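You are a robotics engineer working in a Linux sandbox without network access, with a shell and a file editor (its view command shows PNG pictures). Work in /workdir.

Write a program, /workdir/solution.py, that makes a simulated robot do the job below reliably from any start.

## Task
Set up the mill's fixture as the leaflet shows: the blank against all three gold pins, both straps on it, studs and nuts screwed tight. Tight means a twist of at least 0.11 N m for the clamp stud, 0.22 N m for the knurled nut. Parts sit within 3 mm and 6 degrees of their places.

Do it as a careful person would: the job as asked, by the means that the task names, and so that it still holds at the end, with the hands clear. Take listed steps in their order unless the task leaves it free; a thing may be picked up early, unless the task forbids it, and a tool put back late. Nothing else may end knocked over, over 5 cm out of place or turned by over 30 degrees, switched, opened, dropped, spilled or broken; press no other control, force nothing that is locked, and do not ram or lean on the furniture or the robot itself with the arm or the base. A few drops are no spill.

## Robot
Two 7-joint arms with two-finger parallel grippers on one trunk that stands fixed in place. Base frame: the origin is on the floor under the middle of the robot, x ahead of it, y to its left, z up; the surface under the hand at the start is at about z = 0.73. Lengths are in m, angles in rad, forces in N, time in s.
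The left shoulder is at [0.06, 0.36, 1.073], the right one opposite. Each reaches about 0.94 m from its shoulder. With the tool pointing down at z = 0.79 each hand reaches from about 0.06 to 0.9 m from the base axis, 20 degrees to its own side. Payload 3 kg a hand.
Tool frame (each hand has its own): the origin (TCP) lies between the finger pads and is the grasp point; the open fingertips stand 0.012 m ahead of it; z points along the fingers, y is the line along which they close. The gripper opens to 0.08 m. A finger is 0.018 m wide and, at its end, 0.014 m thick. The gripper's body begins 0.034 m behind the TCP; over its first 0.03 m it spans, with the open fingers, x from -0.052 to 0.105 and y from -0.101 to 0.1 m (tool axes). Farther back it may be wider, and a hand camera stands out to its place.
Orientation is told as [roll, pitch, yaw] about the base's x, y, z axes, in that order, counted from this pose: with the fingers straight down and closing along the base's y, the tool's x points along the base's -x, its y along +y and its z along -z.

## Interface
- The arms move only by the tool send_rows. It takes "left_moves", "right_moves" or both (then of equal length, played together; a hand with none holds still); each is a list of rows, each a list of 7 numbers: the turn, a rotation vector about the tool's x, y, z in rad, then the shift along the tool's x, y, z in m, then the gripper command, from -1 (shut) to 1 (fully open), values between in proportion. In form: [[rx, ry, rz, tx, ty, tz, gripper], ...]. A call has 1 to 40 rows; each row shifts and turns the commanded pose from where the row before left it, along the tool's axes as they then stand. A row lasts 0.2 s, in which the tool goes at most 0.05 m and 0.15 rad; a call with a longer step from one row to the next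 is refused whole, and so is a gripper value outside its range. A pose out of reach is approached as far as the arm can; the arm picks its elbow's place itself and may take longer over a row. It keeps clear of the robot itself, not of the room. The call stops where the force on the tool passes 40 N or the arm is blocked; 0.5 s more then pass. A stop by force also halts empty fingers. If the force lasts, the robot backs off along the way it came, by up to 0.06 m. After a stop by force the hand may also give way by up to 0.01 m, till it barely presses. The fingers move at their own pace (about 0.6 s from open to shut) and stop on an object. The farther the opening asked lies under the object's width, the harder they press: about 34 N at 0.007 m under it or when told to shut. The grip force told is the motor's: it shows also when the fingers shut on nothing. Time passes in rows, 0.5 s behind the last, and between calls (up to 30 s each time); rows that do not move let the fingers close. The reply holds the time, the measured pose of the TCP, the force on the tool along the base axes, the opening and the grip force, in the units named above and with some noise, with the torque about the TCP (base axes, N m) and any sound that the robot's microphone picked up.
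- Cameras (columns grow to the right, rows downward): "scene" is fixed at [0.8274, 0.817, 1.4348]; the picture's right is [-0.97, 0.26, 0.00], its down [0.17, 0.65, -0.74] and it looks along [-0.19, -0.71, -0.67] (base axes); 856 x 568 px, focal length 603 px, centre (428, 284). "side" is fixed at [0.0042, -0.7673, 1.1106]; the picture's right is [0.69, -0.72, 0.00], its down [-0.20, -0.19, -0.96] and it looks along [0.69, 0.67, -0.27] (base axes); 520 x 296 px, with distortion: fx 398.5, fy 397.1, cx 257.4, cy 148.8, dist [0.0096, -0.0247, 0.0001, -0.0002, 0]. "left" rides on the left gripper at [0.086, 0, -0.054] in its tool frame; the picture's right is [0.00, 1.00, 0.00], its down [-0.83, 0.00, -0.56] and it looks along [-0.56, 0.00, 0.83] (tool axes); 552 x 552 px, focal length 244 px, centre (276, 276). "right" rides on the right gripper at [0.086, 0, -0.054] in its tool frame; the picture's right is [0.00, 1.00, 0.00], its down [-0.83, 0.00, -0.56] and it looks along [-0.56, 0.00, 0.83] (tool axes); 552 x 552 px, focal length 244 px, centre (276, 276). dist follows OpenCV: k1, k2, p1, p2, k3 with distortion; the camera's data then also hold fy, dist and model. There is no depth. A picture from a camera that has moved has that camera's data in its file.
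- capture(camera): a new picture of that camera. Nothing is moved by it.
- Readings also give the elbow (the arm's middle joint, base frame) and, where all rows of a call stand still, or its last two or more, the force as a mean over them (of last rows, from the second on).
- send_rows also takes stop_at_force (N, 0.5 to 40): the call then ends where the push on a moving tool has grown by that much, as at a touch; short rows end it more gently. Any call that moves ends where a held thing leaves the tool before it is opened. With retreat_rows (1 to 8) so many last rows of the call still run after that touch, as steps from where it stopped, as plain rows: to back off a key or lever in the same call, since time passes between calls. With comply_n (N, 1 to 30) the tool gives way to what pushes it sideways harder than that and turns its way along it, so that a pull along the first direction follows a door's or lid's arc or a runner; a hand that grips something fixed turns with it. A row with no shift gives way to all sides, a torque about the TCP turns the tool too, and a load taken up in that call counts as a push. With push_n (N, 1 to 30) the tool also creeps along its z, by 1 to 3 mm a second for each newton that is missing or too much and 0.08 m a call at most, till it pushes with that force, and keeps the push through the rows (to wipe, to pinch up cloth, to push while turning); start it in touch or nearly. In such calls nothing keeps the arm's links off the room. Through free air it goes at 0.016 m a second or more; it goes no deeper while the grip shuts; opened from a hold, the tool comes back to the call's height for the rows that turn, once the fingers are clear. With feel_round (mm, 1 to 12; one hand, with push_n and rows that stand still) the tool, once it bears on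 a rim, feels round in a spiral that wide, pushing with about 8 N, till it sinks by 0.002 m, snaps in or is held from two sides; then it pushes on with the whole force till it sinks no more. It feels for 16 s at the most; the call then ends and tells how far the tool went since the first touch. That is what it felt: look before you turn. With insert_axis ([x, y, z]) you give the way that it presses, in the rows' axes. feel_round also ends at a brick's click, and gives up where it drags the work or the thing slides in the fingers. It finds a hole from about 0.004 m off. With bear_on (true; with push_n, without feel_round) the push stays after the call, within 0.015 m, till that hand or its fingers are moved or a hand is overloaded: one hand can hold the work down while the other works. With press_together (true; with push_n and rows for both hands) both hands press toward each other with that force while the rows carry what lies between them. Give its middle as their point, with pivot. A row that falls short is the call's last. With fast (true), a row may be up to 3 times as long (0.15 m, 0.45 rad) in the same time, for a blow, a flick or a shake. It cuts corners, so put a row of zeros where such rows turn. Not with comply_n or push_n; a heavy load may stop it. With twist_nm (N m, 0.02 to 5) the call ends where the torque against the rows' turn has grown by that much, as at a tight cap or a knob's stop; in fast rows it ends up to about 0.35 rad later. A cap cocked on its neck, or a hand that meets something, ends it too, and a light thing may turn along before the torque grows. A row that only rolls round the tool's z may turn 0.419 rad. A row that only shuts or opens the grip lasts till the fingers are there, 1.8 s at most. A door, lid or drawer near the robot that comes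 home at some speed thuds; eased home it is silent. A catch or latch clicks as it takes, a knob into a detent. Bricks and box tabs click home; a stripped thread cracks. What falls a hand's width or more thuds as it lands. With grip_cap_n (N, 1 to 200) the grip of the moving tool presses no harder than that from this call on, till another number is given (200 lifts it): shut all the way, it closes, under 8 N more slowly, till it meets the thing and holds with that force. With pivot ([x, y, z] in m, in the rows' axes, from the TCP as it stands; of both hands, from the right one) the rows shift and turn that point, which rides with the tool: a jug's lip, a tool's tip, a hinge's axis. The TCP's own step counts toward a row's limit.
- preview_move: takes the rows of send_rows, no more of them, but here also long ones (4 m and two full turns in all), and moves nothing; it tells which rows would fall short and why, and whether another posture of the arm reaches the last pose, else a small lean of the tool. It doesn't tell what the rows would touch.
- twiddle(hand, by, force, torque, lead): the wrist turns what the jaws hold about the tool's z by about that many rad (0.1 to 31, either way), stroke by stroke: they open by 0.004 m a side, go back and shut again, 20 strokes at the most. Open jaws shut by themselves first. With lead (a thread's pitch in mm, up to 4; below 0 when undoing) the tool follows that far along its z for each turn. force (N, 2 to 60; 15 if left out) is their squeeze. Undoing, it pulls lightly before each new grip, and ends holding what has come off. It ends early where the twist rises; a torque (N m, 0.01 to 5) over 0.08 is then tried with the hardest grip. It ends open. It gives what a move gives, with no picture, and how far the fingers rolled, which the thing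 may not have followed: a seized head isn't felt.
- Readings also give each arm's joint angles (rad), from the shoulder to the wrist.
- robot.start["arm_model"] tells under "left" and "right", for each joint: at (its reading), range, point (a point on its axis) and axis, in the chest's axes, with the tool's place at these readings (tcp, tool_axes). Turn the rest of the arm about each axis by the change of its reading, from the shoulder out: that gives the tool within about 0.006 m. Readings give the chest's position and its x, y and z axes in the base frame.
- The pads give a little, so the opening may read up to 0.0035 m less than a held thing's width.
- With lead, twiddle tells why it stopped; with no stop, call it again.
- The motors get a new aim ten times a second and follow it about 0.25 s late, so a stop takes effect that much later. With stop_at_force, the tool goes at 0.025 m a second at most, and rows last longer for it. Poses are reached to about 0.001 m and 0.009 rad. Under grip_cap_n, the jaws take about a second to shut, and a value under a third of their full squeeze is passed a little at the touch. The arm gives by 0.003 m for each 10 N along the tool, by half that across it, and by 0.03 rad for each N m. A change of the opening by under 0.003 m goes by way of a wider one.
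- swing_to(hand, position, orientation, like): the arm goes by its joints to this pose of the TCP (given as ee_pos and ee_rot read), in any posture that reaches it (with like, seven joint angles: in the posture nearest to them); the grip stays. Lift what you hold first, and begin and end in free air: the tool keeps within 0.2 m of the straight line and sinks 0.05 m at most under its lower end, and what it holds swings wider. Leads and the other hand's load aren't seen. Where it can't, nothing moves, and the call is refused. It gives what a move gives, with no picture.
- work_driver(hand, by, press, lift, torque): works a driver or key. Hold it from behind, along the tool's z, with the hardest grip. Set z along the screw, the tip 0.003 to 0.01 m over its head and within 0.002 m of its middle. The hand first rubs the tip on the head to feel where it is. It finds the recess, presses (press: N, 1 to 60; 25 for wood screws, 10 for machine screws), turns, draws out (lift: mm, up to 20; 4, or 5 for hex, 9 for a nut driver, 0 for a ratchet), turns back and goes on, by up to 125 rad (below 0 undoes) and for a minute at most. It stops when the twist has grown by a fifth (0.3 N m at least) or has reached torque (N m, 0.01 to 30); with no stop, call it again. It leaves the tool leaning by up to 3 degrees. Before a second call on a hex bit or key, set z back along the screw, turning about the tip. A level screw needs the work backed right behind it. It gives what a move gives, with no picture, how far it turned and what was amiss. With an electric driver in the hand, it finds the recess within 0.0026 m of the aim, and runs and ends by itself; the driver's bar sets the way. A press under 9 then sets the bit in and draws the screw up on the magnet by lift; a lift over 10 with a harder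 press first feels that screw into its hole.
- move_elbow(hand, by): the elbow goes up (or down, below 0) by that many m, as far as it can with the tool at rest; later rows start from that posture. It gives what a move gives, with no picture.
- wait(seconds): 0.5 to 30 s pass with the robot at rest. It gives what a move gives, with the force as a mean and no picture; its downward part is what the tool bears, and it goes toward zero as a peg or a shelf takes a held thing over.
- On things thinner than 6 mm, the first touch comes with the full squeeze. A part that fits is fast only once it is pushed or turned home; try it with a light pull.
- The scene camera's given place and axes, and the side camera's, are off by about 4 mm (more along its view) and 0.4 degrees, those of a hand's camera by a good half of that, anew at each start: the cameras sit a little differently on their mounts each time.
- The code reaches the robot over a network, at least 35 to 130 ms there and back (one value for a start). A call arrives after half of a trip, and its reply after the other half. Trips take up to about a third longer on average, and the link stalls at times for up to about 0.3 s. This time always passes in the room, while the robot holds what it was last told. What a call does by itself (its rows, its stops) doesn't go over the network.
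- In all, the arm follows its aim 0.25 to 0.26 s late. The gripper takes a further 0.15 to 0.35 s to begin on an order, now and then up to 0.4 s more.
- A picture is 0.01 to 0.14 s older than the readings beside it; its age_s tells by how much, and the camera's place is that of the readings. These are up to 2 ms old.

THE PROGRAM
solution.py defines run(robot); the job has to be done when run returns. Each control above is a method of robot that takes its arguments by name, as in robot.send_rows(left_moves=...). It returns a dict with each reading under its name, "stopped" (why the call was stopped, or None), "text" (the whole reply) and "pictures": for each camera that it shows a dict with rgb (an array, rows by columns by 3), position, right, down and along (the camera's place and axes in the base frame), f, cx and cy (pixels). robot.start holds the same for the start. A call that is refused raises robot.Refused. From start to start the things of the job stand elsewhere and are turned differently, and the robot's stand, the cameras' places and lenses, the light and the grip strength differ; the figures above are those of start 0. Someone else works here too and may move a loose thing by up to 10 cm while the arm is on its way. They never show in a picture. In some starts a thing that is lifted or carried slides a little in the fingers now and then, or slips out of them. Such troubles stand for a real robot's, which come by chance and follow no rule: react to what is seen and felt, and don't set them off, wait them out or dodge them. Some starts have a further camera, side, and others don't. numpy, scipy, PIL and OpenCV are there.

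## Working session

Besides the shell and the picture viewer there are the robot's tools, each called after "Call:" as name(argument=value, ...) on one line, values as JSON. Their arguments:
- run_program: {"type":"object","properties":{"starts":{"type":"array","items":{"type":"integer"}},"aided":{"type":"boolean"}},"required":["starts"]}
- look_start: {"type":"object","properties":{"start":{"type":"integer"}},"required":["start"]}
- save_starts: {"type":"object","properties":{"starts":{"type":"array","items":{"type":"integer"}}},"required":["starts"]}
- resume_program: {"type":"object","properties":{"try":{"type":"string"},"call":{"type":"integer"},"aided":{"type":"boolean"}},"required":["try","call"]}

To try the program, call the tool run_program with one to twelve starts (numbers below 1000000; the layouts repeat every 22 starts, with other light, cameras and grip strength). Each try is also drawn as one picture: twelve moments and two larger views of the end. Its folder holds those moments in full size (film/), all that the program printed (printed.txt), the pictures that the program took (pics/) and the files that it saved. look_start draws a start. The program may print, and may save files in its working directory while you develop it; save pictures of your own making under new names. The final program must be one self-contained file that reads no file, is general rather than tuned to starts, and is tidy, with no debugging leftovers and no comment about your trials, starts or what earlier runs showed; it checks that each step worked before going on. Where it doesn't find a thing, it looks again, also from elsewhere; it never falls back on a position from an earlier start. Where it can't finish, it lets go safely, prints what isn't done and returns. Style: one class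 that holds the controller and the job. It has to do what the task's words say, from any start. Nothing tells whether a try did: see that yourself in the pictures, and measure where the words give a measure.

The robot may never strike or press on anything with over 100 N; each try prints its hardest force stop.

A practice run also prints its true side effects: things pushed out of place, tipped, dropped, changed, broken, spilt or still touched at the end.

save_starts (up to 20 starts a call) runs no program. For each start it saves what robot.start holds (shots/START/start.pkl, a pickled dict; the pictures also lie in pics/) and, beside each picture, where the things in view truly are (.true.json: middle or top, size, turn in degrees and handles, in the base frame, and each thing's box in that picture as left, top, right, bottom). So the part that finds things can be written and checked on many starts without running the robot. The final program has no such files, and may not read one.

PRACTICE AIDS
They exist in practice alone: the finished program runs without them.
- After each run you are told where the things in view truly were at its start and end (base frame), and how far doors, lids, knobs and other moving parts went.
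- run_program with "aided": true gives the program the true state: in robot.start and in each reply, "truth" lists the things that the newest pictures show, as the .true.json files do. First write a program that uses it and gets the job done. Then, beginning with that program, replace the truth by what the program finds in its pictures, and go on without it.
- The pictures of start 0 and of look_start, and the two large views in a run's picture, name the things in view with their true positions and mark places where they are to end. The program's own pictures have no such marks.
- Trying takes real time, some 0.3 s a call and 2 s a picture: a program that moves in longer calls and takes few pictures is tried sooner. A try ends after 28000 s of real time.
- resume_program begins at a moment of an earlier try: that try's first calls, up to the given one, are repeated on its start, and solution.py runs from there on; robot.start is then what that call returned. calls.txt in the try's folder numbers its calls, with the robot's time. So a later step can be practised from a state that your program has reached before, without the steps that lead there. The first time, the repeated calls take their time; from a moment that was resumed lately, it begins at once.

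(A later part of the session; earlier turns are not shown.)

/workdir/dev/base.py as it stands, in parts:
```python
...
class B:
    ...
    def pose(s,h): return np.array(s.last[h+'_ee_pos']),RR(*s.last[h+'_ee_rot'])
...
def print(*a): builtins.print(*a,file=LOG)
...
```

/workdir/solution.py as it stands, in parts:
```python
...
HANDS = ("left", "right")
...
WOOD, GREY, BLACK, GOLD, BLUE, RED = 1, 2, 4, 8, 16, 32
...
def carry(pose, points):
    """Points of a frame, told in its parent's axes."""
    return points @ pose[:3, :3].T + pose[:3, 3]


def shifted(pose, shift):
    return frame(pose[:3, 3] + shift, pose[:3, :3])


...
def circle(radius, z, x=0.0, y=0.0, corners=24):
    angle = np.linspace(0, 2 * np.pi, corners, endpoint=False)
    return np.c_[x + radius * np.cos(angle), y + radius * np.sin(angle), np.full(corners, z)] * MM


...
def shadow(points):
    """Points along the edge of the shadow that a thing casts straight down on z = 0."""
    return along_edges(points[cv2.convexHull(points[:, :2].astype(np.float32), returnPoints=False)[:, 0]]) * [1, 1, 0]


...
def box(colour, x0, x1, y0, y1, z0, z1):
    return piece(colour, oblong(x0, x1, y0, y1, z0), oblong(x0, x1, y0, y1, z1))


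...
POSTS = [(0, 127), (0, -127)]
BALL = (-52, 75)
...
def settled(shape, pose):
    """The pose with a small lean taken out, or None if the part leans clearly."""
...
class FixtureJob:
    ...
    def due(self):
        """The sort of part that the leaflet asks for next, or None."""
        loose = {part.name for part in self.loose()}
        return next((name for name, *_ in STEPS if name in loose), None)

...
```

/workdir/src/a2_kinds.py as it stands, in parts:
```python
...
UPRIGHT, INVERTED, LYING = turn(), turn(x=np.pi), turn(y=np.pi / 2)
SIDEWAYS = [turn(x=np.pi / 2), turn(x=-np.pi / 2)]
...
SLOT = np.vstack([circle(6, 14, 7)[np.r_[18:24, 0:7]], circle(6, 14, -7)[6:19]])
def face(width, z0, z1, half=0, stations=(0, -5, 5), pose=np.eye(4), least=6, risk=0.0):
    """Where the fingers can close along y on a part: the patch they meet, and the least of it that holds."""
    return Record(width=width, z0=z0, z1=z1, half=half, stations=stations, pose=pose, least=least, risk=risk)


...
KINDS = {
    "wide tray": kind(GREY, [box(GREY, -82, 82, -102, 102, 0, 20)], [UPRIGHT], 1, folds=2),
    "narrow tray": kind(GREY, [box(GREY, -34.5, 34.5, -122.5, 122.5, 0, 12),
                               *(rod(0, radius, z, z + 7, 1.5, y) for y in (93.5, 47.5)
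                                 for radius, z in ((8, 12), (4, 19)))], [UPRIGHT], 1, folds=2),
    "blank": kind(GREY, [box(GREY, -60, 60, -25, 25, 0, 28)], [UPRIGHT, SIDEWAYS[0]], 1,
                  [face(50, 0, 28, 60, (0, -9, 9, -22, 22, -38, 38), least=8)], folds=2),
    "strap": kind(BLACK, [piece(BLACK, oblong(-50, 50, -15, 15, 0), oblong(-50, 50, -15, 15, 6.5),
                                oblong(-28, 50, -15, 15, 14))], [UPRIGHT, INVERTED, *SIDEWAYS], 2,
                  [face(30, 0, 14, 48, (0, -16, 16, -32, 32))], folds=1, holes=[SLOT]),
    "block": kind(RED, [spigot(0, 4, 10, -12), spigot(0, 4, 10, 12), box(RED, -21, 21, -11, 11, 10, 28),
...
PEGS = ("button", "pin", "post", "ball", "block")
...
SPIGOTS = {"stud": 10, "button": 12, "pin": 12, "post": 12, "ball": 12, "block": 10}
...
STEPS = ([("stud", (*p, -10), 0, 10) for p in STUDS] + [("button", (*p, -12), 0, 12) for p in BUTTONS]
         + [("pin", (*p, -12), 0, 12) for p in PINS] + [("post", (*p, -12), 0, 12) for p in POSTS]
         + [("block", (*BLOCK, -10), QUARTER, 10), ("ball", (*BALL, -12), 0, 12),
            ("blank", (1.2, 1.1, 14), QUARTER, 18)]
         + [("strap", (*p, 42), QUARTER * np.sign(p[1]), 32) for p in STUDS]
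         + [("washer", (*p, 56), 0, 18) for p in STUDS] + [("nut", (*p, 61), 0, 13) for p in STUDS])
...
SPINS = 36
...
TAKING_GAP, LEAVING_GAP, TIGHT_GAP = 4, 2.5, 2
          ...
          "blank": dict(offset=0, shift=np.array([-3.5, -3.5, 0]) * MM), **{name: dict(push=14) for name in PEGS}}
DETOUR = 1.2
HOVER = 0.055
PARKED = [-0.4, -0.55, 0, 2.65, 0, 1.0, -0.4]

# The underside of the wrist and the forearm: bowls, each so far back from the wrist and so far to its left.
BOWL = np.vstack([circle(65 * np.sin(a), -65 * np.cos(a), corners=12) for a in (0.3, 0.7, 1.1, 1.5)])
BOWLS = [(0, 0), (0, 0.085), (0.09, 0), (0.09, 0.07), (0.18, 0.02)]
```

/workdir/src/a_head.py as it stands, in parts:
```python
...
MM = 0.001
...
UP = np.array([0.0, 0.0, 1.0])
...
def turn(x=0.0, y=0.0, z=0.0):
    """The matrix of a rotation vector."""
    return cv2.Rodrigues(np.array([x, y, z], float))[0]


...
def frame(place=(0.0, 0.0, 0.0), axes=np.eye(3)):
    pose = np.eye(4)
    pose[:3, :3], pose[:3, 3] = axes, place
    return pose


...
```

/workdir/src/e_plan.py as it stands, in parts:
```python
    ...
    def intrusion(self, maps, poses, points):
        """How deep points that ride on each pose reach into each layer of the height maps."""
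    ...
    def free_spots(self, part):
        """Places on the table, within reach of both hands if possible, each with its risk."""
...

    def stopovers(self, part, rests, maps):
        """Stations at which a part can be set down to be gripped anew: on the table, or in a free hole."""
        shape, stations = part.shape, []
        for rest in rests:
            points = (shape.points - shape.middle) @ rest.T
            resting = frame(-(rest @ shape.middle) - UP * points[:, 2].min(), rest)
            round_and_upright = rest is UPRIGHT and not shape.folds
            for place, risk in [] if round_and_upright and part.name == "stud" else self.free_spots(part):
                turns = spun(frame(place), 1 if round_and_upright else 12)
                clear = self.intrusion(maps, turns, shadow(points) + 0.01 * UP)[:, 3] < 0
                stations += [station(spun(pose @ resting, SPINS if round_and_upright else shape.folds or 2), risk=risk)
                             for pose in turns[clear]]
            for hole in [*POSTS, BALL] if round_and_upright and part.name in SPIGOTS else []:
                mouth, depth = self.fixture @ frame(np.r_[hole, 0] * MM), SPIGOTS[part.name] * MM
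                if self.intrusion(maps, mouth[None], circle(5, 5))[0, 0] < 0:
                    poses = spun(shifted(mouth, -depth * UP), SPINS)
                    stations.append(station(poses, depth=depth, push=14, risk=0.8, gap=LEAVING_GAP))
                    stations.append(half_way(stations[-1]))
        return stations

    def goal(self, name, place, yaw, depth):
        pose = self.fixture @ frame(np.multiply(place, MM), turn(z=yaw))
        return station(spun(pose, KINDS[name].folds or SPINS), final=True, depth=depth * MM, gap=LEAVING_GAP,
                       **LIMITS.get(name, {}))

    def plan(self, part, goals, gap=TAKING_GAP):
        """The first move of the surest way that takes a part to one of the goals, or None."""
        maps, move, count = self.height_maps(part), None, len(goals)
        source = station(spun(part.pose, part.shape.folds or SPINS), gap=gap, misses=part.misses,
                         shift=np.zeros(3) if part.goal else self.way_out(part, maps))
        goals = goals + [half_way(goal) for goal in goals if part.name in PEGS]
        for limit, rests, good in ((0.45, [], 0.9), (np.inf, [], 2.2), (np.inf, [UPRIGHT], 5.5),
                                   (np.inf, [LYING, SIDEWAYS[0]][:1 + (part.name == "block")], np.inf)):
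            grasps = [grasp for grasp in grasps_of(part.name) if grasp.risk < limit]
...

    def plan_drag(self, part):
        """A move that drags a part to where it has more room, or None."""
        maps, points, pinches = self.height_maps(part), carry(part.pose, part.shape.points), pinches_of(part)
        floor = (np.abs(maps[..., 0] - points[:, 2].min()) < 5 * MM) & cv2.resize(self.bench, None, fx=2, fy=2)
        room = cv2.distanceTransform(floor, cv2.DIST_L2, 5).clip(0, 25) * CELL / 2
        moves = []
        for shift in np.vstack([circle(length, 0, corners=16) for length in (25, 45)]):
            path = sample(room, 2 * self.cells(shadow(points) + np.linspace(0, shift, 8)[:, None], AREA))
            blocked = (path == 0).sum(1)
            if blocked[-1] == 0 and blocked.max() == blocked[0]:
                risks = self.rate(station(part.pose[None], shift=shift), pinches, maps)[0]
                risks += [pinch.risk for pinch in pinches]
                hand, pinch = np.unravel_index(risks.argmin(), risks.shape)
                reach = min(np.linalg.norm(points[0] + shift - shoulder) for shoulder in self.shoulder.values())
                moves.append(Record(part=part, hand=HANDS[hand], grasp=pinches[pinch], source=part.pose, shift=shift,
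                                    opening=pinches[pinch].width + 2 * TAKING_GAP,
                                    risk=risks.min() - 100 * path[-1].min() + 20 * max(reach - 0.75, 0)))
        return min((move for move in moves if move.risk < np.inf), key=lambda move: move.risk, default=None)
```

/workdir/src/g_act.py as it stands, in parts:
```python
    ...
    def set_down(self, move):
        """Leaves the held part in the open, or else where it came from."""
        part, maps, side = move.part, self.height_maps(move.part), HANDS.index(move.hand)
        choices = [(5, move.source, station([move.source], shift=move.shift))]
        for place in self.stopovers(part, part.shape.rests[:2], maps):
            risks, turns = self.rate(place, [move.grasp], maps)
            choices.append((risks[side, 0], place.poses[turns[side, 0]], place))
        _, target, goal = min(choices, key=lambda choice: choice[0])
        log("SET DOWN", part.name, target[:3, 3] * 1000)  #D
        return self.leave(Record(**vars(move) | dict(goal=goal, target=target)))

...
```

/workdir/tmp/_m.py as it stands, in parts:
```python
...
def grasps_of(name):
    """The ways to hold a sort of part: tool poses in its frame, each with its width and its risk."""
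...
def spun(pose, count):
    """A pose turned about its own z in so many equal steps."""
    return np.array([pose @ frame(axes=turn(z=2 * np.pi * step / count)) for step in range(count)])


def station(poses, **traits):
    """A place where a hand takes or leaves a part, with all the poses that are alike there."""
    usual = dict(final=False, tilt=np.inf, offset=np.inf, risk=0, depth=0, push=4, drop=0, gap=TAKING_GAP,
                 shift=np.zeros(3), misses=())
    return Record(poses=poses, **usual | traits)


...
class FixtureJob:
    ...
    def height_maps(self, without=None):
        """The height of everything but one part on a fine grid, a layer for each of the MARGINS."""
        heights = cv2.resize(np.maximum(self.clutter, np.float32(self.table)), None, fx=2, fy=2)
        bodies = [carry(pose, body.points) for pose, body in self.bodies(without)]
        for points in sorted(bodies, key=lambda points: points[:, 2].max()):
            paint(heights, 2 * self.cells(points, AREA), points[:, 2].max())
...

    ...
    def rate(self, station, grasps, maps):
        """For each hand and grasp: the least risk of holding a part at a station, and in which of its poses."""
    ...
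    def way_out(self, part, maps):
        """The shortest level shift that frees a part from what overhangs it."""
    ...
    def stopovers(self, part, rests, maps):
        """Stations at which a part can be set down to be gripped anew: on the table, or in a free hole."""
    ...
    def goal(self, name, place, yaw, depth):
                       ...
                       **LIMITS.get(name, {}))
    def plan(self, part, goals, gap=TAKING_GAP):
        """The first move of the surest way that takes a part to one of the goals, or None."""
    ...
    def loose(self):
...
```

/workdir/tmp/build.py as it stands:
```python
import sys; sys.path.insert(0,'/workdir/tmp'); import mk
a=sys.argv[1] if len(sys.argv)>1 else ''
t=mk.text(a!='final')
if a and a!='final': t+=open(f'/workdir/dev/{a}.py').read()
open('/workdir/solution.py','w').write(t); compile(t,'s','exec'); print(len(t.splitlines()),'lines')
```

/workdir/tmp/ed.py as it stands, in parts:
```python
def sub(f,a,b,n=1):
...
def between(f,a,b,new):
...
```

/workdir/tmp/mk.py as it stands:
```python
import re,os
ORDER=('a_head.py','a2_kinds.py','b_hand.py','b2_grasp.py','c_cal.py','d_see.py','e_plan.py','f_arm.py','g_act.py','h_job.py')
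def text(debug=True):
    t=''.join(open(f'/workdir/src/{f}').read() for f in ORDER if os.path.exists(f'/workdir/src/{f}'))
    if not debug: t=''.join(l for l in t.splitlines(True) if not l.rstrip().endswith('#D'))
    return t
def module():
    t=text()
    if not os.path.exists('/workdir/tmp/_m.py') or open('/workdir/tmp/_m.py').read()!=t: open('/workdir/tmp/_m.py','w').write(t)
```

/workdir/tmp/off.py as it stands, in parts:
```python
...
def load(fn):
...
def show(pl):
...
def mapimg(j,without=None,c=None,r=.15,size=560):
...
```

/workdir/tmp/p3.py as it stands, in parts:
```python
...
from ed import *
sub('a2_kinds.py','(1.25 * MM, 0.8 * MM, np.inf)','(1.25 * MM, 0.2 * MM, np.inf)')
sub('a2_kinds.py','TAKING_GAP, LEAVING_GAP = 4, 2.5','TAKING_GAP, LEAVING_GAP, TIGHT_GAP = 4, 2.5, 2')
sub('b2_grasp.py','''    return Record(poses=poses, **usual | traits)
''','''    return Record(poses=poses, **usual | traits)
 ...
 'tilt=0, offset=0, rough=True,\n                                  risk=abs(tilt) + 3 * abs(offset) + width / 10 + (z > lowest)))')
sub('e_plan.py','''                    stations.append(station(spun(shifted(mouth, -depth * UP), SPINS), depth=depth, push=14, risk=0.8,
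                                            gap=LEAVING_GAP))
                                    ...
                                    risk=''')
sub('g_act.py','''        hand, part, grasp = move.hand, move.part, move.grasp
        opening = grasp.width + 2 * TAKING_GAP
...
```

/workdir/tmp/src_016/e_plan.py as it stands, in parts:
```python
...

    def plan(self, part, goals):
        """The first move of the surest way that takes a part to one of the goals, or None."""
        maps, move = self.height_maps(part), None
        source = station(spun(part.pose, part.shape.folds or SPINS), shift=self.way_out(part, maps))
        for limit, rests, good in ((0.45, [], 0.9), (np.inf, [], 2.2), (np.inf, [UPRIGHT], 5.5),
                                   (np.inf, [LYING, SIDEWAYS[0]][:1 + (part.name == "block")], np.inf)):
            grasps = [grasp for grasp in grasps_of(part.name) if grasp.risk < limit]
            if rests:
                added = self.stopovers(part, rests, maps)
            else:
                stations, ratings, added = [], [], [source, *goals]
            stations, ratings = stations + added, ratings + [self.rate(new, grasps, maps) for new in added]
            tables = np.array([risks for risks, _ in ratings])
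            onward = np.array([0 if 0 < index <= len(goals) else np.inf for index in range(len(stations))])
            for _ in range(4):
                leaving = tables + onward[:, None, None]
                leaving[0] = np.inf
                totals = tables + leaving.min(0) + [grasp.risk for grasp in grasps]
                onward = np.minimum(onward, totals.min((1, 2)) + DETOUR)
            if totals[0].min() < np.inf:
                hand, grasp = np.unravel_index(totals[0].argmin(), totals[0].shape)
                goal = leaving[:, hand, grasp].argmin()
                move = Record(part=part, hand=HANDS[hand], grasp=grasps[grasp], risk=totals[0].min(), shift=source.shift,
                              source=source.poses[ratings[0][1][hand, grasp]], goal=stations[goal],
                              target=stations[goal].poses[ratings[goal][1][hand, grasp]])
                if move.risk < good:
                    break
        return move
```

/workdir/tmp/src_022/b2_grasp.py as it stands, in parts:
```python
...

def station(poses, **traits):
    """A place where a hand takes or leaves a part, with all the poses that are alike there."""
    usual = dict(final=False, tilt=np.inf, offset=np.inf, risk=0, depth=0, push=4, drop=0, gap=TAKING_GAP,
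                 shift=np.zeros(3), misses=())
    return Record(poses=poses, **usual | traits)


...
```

```bash
cd /workdir/tmp; export OMP_NUM_THREADS=1 OPENBLAS_NUM_THREADS=1; cat > e.py <<'E'
from ed import *
sub('a2_kinds.py','''[UPRIGHT, INVERTED, *SIDEWAYS], 2,
                  [face(30, 0, 14, 48, (0, -16, 16, -32, 32))], folds=1, holes=[SLOT]),''','''[UPRIGHT, INVERTED, *SIDEWAYS, LYING], 2,
                  [face(30, 0, 14, 48, (0, -16, 16, -32, 32)),
                   face(14, -15, 15, 48, (-20, 22), frame(7 * MM * UP, SIDEWAYS[0]), risk=0.5)], folds=1, holes=[SLOT]),''')
E
python e.py; python build.py; cat > t40.py <<'E'
from off import *
np.set_printoptions(precision=0,suppress=True)
rng=np.random.default_rng(1)
fn=sorted(glob.glob('/workdir/runs/022_start15/*_cp.z'))[-1]
for name,k in (('strap',13),('nut',17),('washer',15)):
  for ri,rest in enumerate(KINDS[name].rests):
    for rep in range(2):
        j=load(fn); p=[q for q in j.loose() if q.name==name][0]; sh=p.shape
        axes=turn(z=rng.uniform(0,6.3))@rest; pts=(sh.points-sh.middle)@axes.T
        p.pose=frame(np.array([.52,-.17,j.table-pts[:,2].min()])-axes@sh.middle,axes); out=[]; t=time.time()
        for _ in range(5):
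            m=j.plan(p,[j.goal(*STEPS[k])]); out.append(show(m))
            if not m or m.goal.final: break
            p.pose=m.target
        print(name,ri,out,'%.0fs'%(time.time()-t))
E
python t40.py
```

```text
1697 lines
strap 0 ['strap:l 0.4/0.4 w30 t0/0'] 1s
strap 0 ['strap:l 0.4/0.4 w30 t0/0'] 0s
strap 1 ['strap>RELAY:l 6.8/1.9 w30 t38/52', 'strap:r 1.1/0.7 w30 t60/30'] 3s
strap 1 [None] 5s
strap 2 ['strap>RELAY:r 5.1/2.3 w14 t52/38', 'strap:r 1.1/0.7 w30 t60/30'] 2s
strap 2 ['strap>RELAY:r 5.0/2.3 w14 t38/52', 'strap:r 1.1/0.7 w30 t60/30'] 2s
strap 3 ['strap>RELAY:r 4.8/1.8 w14 t30/60', 'strap:r 1.1/0.7 w30 t60/30'] 3s
strap 3 ['strap>RELAY:r 4.2/1.6 w14 t30/60', 'strap:r 1.1/0.7 w30 t60/30'] 2s
strap 4 ['strap>RELAY:l 3.8/1.0 w30 t45/45', 'strap:r 1.1/0.7 w30 t60/30'] 2s
strap 4 ['strap:r 1.2/0.7 w30 t60/30'] 0s
nut 0 ['nut:l 0.0/0.0 w34 t0/0'] 0s
nut 0 ['nut:l 0.0/0.0 w34 t0/0'] 0s
nut 1 [None] 1s
nut 1 [None] 1s
nut 2 [None] 1s
nut 2 [None] 2s
nut 3 ['nut:l 0.1/0.0 w34 t34/0'] 0s
nut 3 ['nut>RELAY:l 2.0/0.5 w34 t14/20', 'nut:l 0.0/0.0 w34 t0/0'] 0s
nut 4 ['nut>RELAY:r 2.2/0.7 w34 t36/30', 'nut:l 0.0/0.0 w34 t0/0'] 0s
nut 4 ['nut>RELAY:r 2.2/0.7 w34 t36/30', 'nut:l 0.0/0.0 w34 t0/0'] 0s
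washer 0 ['washer:l 1.7/0.3 w26 t0/0'] 0s
washer 0 ['washer:l 1.7/0.3 w26 t0/0'] 0s
```

```bash
cd /workdir/tmp; export OMP_NUM_THREADS=1 OPENBLAS_NUM_THREADS=1; cat > t41.py <<'E'
from off import *
np.set_printoptions(precision=1,suppress=True,linewidth=200)
rng=np.random.default_rng(1)
fn=sorted(glob.glob('/workdir/runs/022_start15/*_cp.z'))[-1]
j=load(fn); p=[q for q in j.loose() if q.name=='nut'][0]; sh=p.shape; G=grasps_of('nut'); tl=np.array([round(np.degrees(g.tilt)) for g in G])
print(sorted(set(tl)))
maps=j.height_maps(p)
for ri in (0,1,2):
    axes=turn(z=1.)@sh.rests[ri]; pts=(sh.points-sh.middle)@axes.T
    p.pose=frame(np.array([.52,-.17,j.table-pts[:,2].min()])-axes@sh.middle,axes)
    r=j.rate(station(spun(p.pose,SPINS)),G,maps)[0]
    print(ri,j.way_out(p,maps),[(t,round(r[:,tl==t].min(),1)) for t in sorted(set(tl))])
for rest in (UPRIGHT,LYING):
    st=j.stopovers(p,[rest],maps); r=np.min([j.rate(s,G,maps)[0] for s in st],0); print(len(st),[(t,round(r[:,tl==t].min(),1)) for t in sorted(set(tl))])
cv2.imwrite('a.png',mapimg(j,p,(.6,-.1,0),.35))
E
python t41.py | sed 's/np.float64//g; s/np.int64//g'
```

```text
[(0), (10), (20), (30), (38), (45), (52), (60), (75), (90), (105), (117), (128), (142), (180)]
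0 [0. 0. 0.] [((0), (0.0)), ((10), (0.0)), ((20), (0.0)), ((30), (0.1)), ((38), (0.1)), ((45), (0.1)), ((52), (0.2)), ((60), (inf)), ((75), (inf)), ((90), (inf)), ((105), (inf)), ((117), (inf)), ((128), (inf)), ((142), (inf)), ((180), (inf))]
1 [0. 0. 0.] [((0), (inf)), ((10), (inf)), ((20), (inf)), ((30), (inf)), ((38), (inf)), ((45), (inf)), ((52), (0.1)), ((60), (0.1)), ((75), (0.0)), ((90), (0.0)), ((105), (0.0)), ((117), (0.1)), ((128), (0.1)), ((142), (0.6)), ((180), (inf))]
2 [0. 0. 0.] [((0), (inf)), ((10), (inf)), ((20), (inf)), ((30), (inf)), ((38), (inf)), ((45), (inf)), ((52), (inf)), ((60), (inf)), ((75), (inf)), ((90), (inf)), ((105), (inf)), ((117), (inf)), ((128), (inf)), ((142), (1.5)), ((180), (0.1))]
6 [((0), (0.0)), ((10), (0.0)), ((20), (0.0)), ((30), (0.1)), ((38), (0.1)), ((45), (0.1)), ((52), (0.2)), ((60), (inf)), ((75), (inf)), ((90), (inf)), ((105), (inf)), ((117), (inf)), ((128), (inf)), ((142), (inf)), ((180), (inf))]
72 [((0), (inf)), ((10), (inf)), ((20), (inf)), ((30), (inf)), ((38), (0.2)), ((45), (0.1)), ((52), (0.1)), ((60), (0.1)), ((75), (0.0)), ((90), (0.0)), ((105), (0.0)), ((117), (0.1)), ((128), (0.1)), ((142), (0.2)), ((180), (inf))]
```

```bash
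cd /workdir/tmp; export OMP_NUM_THREADS=1 OPENBLAS_NUM_THREADS=1; cat >> t41.py <<'E'
for ri in (1,2):
  for yaw in (0,1,2,3,4,5):
    axes=turn(z=yaw)@sh.rests[ri]; pts=(sh.points-sh.middle)@axes.T
    p.pose=frame(np.array([.52,-.17,j.table-pts[:,2].min()])-axes@sh.middle,axes)
    print(ri,yaw,show(j.plan(p,[j.goal(*STEPS[17])])))
r=j.rate(station(spun(p.pose,SPINS)),G,maps)[0]
st=j.stopovers(p,[UPRIGHT],maps); ru=np.min([j.rate(s,G,maps)[0] for s in st],(0,1))
st=j.stopovers(p,[LYING],maps); rl=np.min([j.rate(s,G,maps)[0] for s in st],(0,1))
for g,a,b,c in zip(G,ru,rl,r.min(0)):
    if 40<np.degrees(g.tilt)<55 or np.degrees(g.tilt)>120 and g.pose[0,2]>=0: print(round(np.degrees(g.tilt)),g.pose[:3,3]*1000,round(g.risk,1),round(a,1),round(b,1),round(c,1))
E
python t41.py | sed 's/np.float64//g; s/np.int64//g' | tail -n +7 | head -80
```

```text
1 0 None
1 1 None
1 2 None
1 3 None
1 4 None
1 5 None
2 0 None
2 1 None
2 2 None
2 3 None
2 4 None
2 5 None
45 [ 0.  0. 14.] 0.9 inf inf inf
45 [ 2.8  0.  16.8] 1.0 0.5 inf inf
45 [ 4.9  0.  18.9] 1.0 0.2 inf inf
45 [ 7.4  0.  22.9] 1.5 0.1 inf inf
45 [ 0.  0. 17.] 1.0 0.5 inf inf
45 [ 2.8  0.  18.3] 1.0 0.2 inf inf
45 [ 4.9  0.  20.4] 1.1 0.1 inf inf
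45 [ 2.8  0.  19.8] 1.0 0.2 inf inf
45 [ 4.9  0.  21.9] 1.2 0.1 inf inf
45 [ 0.  0. 14.] 0.9 inf 0.5 inf
45 [-2.8  0.  16.8] 1.0 inf 0.1 inf
45 [-4.9  0.  18.9] 1.0 inf 0.1 inf
45 [-7.4  0.  22.9] 1.5 inf 0.1 inf
45 [ 0.  0. 17.] 1.0 inf 0.5 inf
45 [-2.8  0.  18.3] 1.0 inf 0.1 inf
45 [-4.9  0.  20.4] 1.1 inf 0.1 inf
45 [-2.8  0.  19.8] 1.0 inf 0.1 inf
45 [-4.9  0.  21.9] 1.2 inf 0.1 inf
52 [ 0.  0. 14.] 1.1 inf inf inf
52 [ 3.2  0.  16.5] 1.1 1.6 inf inf
52 [ 5.5  0.  18.3] 1.2 0.6 inf inf
52 [ 8.3  0.  20.5] 1.5 0.3 inf inf
52 [ 0.  0. 17.] 1.1 1.6 inf inf
52 [ 3.2  0.  18. ] 1.1 0.6 inf inf
52 [ 5.5  0.  19.8] 1.2 0.3 inf inf
52 [ 8.3  0.  22. ] 1.6 0.2 inf inf
52 [ 3.2  0.  19.5] 1.1 0.3 inf inf
52 [ 5.5  0.  21.3] 1.2 0.2 inf inf
52 [ 0.  0. 14.] 1.1 inf 0.5 inf
52 [-3.2  0.  16.5] 1.1 inf 0.1 inf
52 [-5.5  0.  18.3] 1.2 inf 0.1 inf
52 [-8.3  0.  20.5] 1.5 inf 0.1 inf
52 [ 0.  0. 17.] 1.1 inf 0.5 inf
52 [-3.2  0.  18. ] 1.1 inf 0.1 inf
52 [-5.5  0.  19.8] 1.2 inf 0.1 inf
52 [-8.3  0.  22. ] 1.6 inf 0.1 inf
52 [-3.2  0.  19.5] 1.1 inf 0.1 inf
52 [-5.5  0.  21.3] 1.2 inf 0.1 inf
128 [ 0.  0. 14.] 1.2 inf inf inf
128 [-3.2  0.  11.5] 1.2 inf inf inf
128 [-5.5  0.   9.7] 1.3 inf inf inf
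128 [-8.3  0.   7.5] 1.6 inf inf inf
128 [ 0.  0. 17.] 1.2 inf inf inf
128 [-3.2  0.  14.5] 1.2 inf inf inf
128 [-5.5  0.  12.7] 1.3 inf inf inf
128 [-8.3  0.  10.5] 1.4 inf inf inf
142 [ 0.  0. 14.] 1.2 inf inf inf
142 [-2.5  0.  10.8] 1.2 inf inf inf
142 [-4.3  0.   8.5] 1.3 inf inf inf
142 [-6.5  0.   5.7] 1.6 inf inf 1.5
142 [ 0.  0. 17.] 1.2 inf inf inf
142 [-2.5  0.  12.3] 1.2 inf inf inf
142 [-4.3  0.  10. ] 1.3 inf inf inf
142 [-6.5  0.   8.7] 1.4 inf inf inf
142 [-2.5  0.  13.8] 1.2 inf inf inf
142 [-4.3  0.  11.5] 1.2 inf inf inf
180 [ 0.  0. 14.] 1.2 inf inf inf
180 [-0.  0. 10.] 1.2 inf inf inf
180 [-0.   0.   8.5] 1.3 inf inf 1.4
180 [-0.  0.  5.] 1.5 inf inf 0.1
180 [ 0.  0. 17.] 1.3 inf inf inf
180 [-0.  0. 13.] 1.2 inf inf inf
180 [-0.   0.   6.5] 1.3 inf inf 0.4
```

```bash
cd /workdir/tmp; export OMP_NUM_THREADS=1 OPENBLAS_NUM_THREADS=1; cat > e.py <<'E'
from ed import *
sub('a2_kinds.py','''                  [face(50, 0, 28, 60, (0, -9, 9, -22, 22, -38, 38), least=8)], folds=2),''','''                  [face(50, 0, 28, 60, (0, -9, 9, -22, 22, -38, 38), least=8),
                   face(28, -25, 25, 60, (0, -30, 30), frame(14 * MM * UP, SIDEWAYS[0]), least=8)], folds=2),''')
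sub('a2_kinds.py','''box(GREY, -60, 60, -25, 25, 0, 28)], [UPRIGHT, SIDEWAYS[0]], 1,''','''box(GREY, -60, 60, -25, 25, 0, 28)], [UPRIGHT, SIDEWAYS[0], LYING], 1,''')
sub('a2_kinds.py','''DETOUR = 1.2
''','''DETOUR = 1.2

# How a part other than upright may be set down for a new grip: its rest, and how it is let fall into that.
TURNOVERS = {name: [(LYING, None), (LYING, turn(y=1.83))] for name in (*PEGS, "nut")}
TURNOVERS["block"] += [(SIDEWAYS[0], None), (SIDEWAYS[0], turn(x=1.83))]
TURNOVERS["nut"] += [(UPRIGHT, UPRIGHT)]
TURNOVERS |= {"stud": [(LYING, None)], "blank": [(LYING, None)], "strap": [(LYING, None), (INVERTED, None)],
              "washer": []}
''')
between('b2_grasp.py','def station(',None,'''def resting(shape, axes):
    """The pose of a part, turned by axes, that lies on z = 0 with its middle over the origin."""
    return frame(-(axes @ shape.middle) - UP * ((shape.points - shape.middle) @ axes[2]).min(), axes)


def station(poses, **traits):
    """A place where a hand takes or leaves a part, with all the poses that are alike there."""
    usual = dict(final=False, tilt=np.inf, offset=np.inf, risk=0, depth=0, push=4, drop=0, gap=TAKING_GAP,
                 shift=np.zeros(3), misses=(), settled=None)
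    return Record(poses=poses, **usual | traits)


def let_fall(place, **traits):
    """A station at which a part is let go a little above its rest, which leaves room for a slanting hand."""
    return Record(**vars(place) | dict(drop=5 * MM, risk=place.risk + 0.8, settled=place) | traits)
''')
between('e_plan.py','    def stopovers(','    def goal(','''    def stopovers(self, part, ways, maps):
        """Stations at which a part can be set down to be gripped anew: on the table, or in a free hole."""
        shape, stations, spots = part.shape, [], self.free_spots(part)
        for rest, falling in ways:
            on_axis = rest is UPRIGHT and not shape.folds
            spins, ground = SPINS if on_axis else shape.folds or 2, shadow(carry(resting(shape, rest), shape.points))
            for place, risk in [] if on_axis and part.name == "stud" else spots:
                turns = spun(frame(place), 1 if on_axis else 12)
                for pose in turns[self.intrusion(maps, turns, ground + 0.01 * UP)[:, 3] < 0]:
                    stations.append(station(spun(pose @ resting(shape, rest), spins), risk=risk))
                    if falling is not None:
                        stations.append(let_fall(stations[-1], poses=spun(pose @ resting(shape, falling), spins)))
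            for hole in [*POSTS, BALL] if on_axis and part.name in SPIGOTS else []:
                mouth, depth = self.fixture @ frame(np.r_[hole, 0] * MM), SPIGOTS[part.name] * MM
                if self.intrusion(maps, mouth[None], circle(5, 5))[0, 0] < 0:
                    poses = spun(shifted(mouth, -depth * UP), SPINS)
                    stations.append(station(poses, depth=depth, push=14, risk=0.8, gap=LEAVING_GAP))
                    stations.append(let_fall(stations[-1]))
        return stations

''')
between('e_plan.py','    def plan(self','    def plan_drag','''    def plan(self, part, goals):
        """The first move of the surest way that takes a part to one of the goals, or None."""
        goals = goals + [let_fall(goal) for goal in goals if part.name in PEGS]
        return self.plan_with(part, goals, TAKING_GAP) or self.plan_with(part, goals, TIGHT_GAP)

    def plan_with(self, part, goals, gap):
        """Plans with more and more grips and stopovers, till the way is good enough."""
        maps, move, stations = self.height_maps(part), None, []
        source = station(spun(part.pose, part.shape.folds or SPINS), gap=gap, misses=part.misses,
                         shift=np.zeros(3) if part.goal else self.way_out(part, maps))
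        for limit, ways, good in ((0.45, None, 0.9), (np.inf, None, 2.2), (np.inf, [(UPRIGHT, None)], 5.5),
                                  (np.inf, TURNOVERS[part.name], np.inf)):
            grasps = [grasp for grasp in grasps_of(part.name) if grasp.risk < limit]
            added = [source, *goals] if ways is None else self.stopovers(part, ways, maps)
            stations = added if ways is None else stations + added
            for place in added:
                place.risks, place.turns = self.rate(place, grasps, maps)
            leaving = np.array([place.risks for place in stations])
            taking = np.array([(place.settled or place).risks for place in stations]) + [g.risk for g in grasps]
            onward = np.array([0 if place.final else np.inf for place in stations])
            for _ in range(5):
                onward[0] = np.inf
                ahead = leaving + onward[:, None, None]
                totals = taking + ahead.min(0)
                onward = np.minimum(onward, totals.min((1, 2)) + DETOUR)
            if totals[0].min() < np.inf:
                hand, grasp = np.unravel_index(totals[0].argmin(), totals[0].shape)
                goal = stations[ahead[:, hand, grasp].argmin()]
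                move = Record(part=part, hand=HANDS[hand], grasp=grasps[grasp], opening=grasps[grasp].width + 2 * gap,
                              source=source.poses[source.turns[hand, grasp]], shift=source.shift, goal=goal,
                              target=goal.poses[goal.turns[hand, grasp]], risk=totals[0].min())
                if move.risk < good:
                    break
        return move

''')
sub('a2_kinds.py','''TURNOVERS = {name: [(LYING, None), (LYING, turn(y=1.83))] for name in (*PEGS, "nut")}
TURNOVERS["block"] += [(SIDEWAYS[0], None), (SIDEWAYS[0], turn(x=1.83))]''','''TURNOVERS = {name: [(LYING, turn(y=1.83))] for name in (*PEGS, "nut")}
TURNOVERS["block"] += [(SIDEWAYS[0], turn(x=1.83))]''')
sub('a2_kinds.py','# How a part other than upright may be set down for a new grip: its rest, and how it is let fall into that.','# Further ways to set a part down for a new grip: its rest, and a pose from which it may fall into that.')
sub('g_act.py','''self.stopovers(part, part.shape.rests[:2], maps):''','''self.stopovers(part, [(rest, None) for rest in part.shape.rests[:2]], maps):''')
E
python e.py; python build.py; grep -n "half_way" ../solution.py; cat > t40.py <<'E'
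from off import *
np.set_printoptions(precision=0,suppress=True)
rng=np.random.default_rng(1)
cps=sorted(glob.glob('/workdir/runs/022_start15/*_cp.z'))
def first(name):
    for fn in cps:
        j=load(fn)
        if j.due()==name: return j
    return j
for name in sys.argv[1:]:
  steps=[s for s in STEPS if s[0]==name]; j=first(name)
  for ri,rest in enumerate(KINDS[name].rests):
    for rep in range(3 if ri else 0):
        p=[q for q in j.loose() if q.name==name][0]; sh=p.shape
        place=j.free_spots(p)[rng.integers(4)][0]
        p.pose=frame(place,turn(z=rng.uniform(0,6.3)))@resting(sh,rest); out=[]; t=time.time()
        for _ in range(5):
            m=j.plan(p,[j.goal(*s) for s in steps]); out.append(str(show(m)).replace(name,'')+' fall'*bool(m and m.goal.drop))
            if not m or m.goal.final: break
            p.pose=m.goal.settled.poses[0] if m.goal.settled else m.target
        print(name,ri,*out,'%.0fs'%(time.time()-t),flush=True)
E
python t40.py nut button pin stud blank > o1.txt 2>&1 & cd /workdir/tmp; sleep 2; python t40.py block post ball strap > o2.txt 2>&1; wait; cat o1.txt o2.txt
```

```text
1714 lines
nut 1 >RELAY:l 6.2/1.2 w34 t0/0 >RELAY:l 3.8/1.1 w34 t52/38 fall :l 0.0/0.0 w34 t0/0 4s
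nut 1 >RELAY:l 6.3/1.2 w34 t0/0 >RELAY:r 3.9/1.1 w34 t52/38 fall :l 0.0/0.0 w34 t0/0 4s
nut 1 >RELAY:r 6.3/1.2 w34 t15/15 >RELAY:r 3.9/1.1 w34 t52/38 fall :l 0.0/0.0 w34 t0/0 3s
nut 2 >RELAY:r 9.2/1.6 w34 t38/37 fall >RELAY:l 3.9/1.1 w34 t52/38 fall :l 0.0/0.0 w34 t0/0 3s
nut 2 >RELAY:l 9.1/1.6 w34 t38/37 fall >RELAY:l 3.9/1.1 w34 t52/38 fall :l 0.0/0.0 w34 t0/0 3s
nut 2 >RELAY:r 9.2/1.6 w34 t38/37 fall >RELAY:l 3.9/1.1 w34 t52/38 fall :l 0.0/0.0 w34 t0/0 3s
nut 3 >RELAY:l 1.8/0.5 w34 t14/20 :l 0.0/0.0 w34 t0/0 0s
nut 3 :l 0.3/0.0 w34 t34/0 0s
nut 3 :l 1.6/0.6 w34 t34/0 0s
nut 4 >RELAY:r 4.2/1.2 w34 t38/30 :l 0.0/0.0 w34 t0/0 0s
nut 4 >RELAY:r 2.0/0.5 w34 t46/20 :l 0.0/0.0 w34 t0/0 0s
nut 4 >RELAY:l 3.4/1.2 w34 t16/52 :l 0.0/0.0 w34 t0/0 0s
button 1 >RELAY:l 6.1/1.3 w18 t0/0 :l 3.2/1.6 w18 t52/38 fall 5s
button 1 >RELAY:l 7.0/2.0 w18 t38/52 fall :l 0.8/0.6 w18 t10/10 3s
button 1 >RELAY:l 6.0/1.3 w18 t0/0 :l 3.2/1.6 w18 t52/38 fall 5s
button 2 None 7s
button 2 None 6s
button 2 None 6s
pin 1 >RELAY:l 6.2/1.3 w16 t0/0 >RELAY:r 3.4/1.4 w16 t30/60 :l 0.0/0.0 w16 t0/0 9s
pin 1 >RELAY:l 6.3/1.3 w16 t0/0 >RELAY:r 3.4/1.4 w16 t30/60 :l 0.0/0.0 w16 t0/0 8s
pin 1 >RELAY:l 6.4/1.3 w16 t0/0 >RELAY:r 3.4/1.4 w16 t30/60 :l 0.0/0.0 w16 t0/0 9s
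pin 2 >RELAY:l 7.5/1.3 w16 t52/23 fall >RELAY:r 3.4/1.4 w16 t30/60 :l 0.0/0.0 w16 t0/0 9s
pin 2 >RELAY:l 7.4/1.3 w16 t52/23 fall >RELAY:r 3.4/1.4 w16 t30/60 :l 0.0/0.0 w16 t0/0 8s
pin 2 >RELAY:l 7.4/1.3 w16 t52/23 fall >RELAY:r 3.4/1.4 w16 t30/60 :l 0.0/0.0 w16 t0/0 8s
stud 1 >RELAY:r 7.2/1.3 w10 t15/15 >RELAY:l 4.6/1.3 w10 t30/60 :l 0.0/0.0 w10 t0/0 2s
stud 1 >RELAY:r 7.2/1.3 w10 t15/15 >RELAY:l 4.6/1.3 w10 t30/60 :l 0.0/0.0 w10 t0/0 2s
stud 1 >RELAY:l 4.4/1.2 w10 t38/52 :l 0.0/0.0 w10 t0/0 1s
blank 1 >RELAY:r 4.7/0.7 w28 t30/60 >RELAY:r 2.4/0.7 w50 t60/30 :l 0.2/0.0 w50 t0/0 4s
blank 1 >RELAY:r 5.6/1.4 w28 t30/60 >RELAY:l 2.4/0.7 w50 t60/30 :l 0.1/0.0 w50 t0/0 4s
blank 1 >RELAY:r 4.7/0.7 w28 t30/60 >RELAY:r 2.4/0.7 w50 t60/30 :l 0.2/0.0 w50 t0/0 4s
blank 2 >RELAY:l 4.2/2.1 w50 t30/60 :l 0.1/0.0 w50 t0/0 1s
blank 2 >RELAY:r 3.2/1.2 w50 t45/45 :l 0.1/0.0 w50 t0/0 1s
blank 2 >RELAY:r 2.4/0.7 w50 t60/30 :l 0.2/0.0 w50 t0/0 1s
block 1 >RELAY:l 5.3/1.1 w42 t52/38 :l 0.2/0.2 w42 t0/0 2s
block 1 >RELAY:l 7.2/1.4 w42 t0/0 >RELAY:r 4.2/1.7 w42 t30/60 :l 0.2/0.2 w42 t0/0 8s
block 1 >RELAY:l 7.0/1.3 w42 t15/15 >RELAY:r 3.9/1.7 w42 t52/38 :l 0.2/0.2 w42 t0/0 7s
block 2 >RELAY:l 4.6/1.2 w22 t0/0 :l 2.1/1.6 w22 t60/30 4s
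block 2 >RELAY:r 3.5/1.1 w22 t52/38 :l 0.2/0.2 w42 t0/0 1s
block 2 :l 2.4/1.6 w22 t60/30 1s
block 3 >RELAY:l 7.7/2.3 w22 t38/37 fall :l 2.1/1.6 w22 t60/30 4s
block 3 None 8s
block 3 >RELAY:r 6.6/1.3 w22 t38/37 fall :l 2.1/1.6 w22 t60/30 5s
post 1 :r 1.8/1.1 w20 t45/45 1s
post 1 :l 4.7/2.0 w20 t31/60 5s
post 1 :r 1.9/1.2 w20 t38/52 1s
post 2 >RELAY:l 5.4/1.3 w20 t52/23 fall :l 1.6/1.2 w20 t38/52 8s
post 2 >RELAY:l 5.4/1.4 w20 t52/23 fall :l 1.6/1.2 w20 t38/52 7s
post 2 >RELAY:l 5.4/1.4 w20 t52/23 fall :l 1.6/1.2 w20 t38/52 7s
ball 1 >RELAY:l 6.2/1.4 w18 t15/15 :r 3.3/1.6 w18 t30/60 fall 3s
ball 1 >RELAY:r 7.4/1.3 w18 t10/0 :r 3.6/1.6 w18 t30/60 fall 3s
ball 1 >RELAY:l 6.1/1.3 w18 t15/15 :r 3.3/1.6 w18 t30/60 fall 3s
strap 1 >RELAY:l 6.1/1.9 w30 t38/52 :l 1.3/0.7 w30 t60/30 3s
strap 1 >RELAY:l 8.8/1.6 w30 t0/0 >RELAY:r 6.0/1.5 w30 t38/52 :r 1.2/0.7 w30 t60/30 5s
strap 1 >RELAY:l 6.1/1.9 w30 t38/52 :l 1.3/0.7 w30 t60/30 3s
strap 2 None 5s
strap 2 None 5s
strap 2 None 5s
strap 3 >RELAY:r 4.3/1.6 w14 t30/60 :r 1.1/0.7 w30 t60/30 3s
strap 3 >RELAY:r 4.3/1.6 w14 t30/60 :r 1.1/0.7 w30 t60/30 3s
strap 3 >RELAY:r 4.9/1.7 w14 t30/60 :r 1.1/0.7 w30 t60/30 3s
strap 4 :r 1.1/0.7 w30 t60/30 0s
strap 4 :r 1.1/0.7 w30 t60/30 0s
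strap 4 :r 1.1/0.7 w30 t60/30 0s
```

```bash
cd /workdir && ls && wc -l src/* && ls runs | tail -5
```

```text
dev
pics
runs
shots
solution.py
src
start0
tmp
  103 src/a2_kinds.py
  125 src/a_head.py
   90 src/b2_grasp.py
  163 src/b_hand.py
   98 src/c_cal.py
  332 src/d_see.py
  177 src/e_plan.py
  186 src/f_arm.py
  348 src/g_act.py
   92 src/h_job.py
 1714 total
022_start17
022_start19
022_start4
022_start5
022_start8
```

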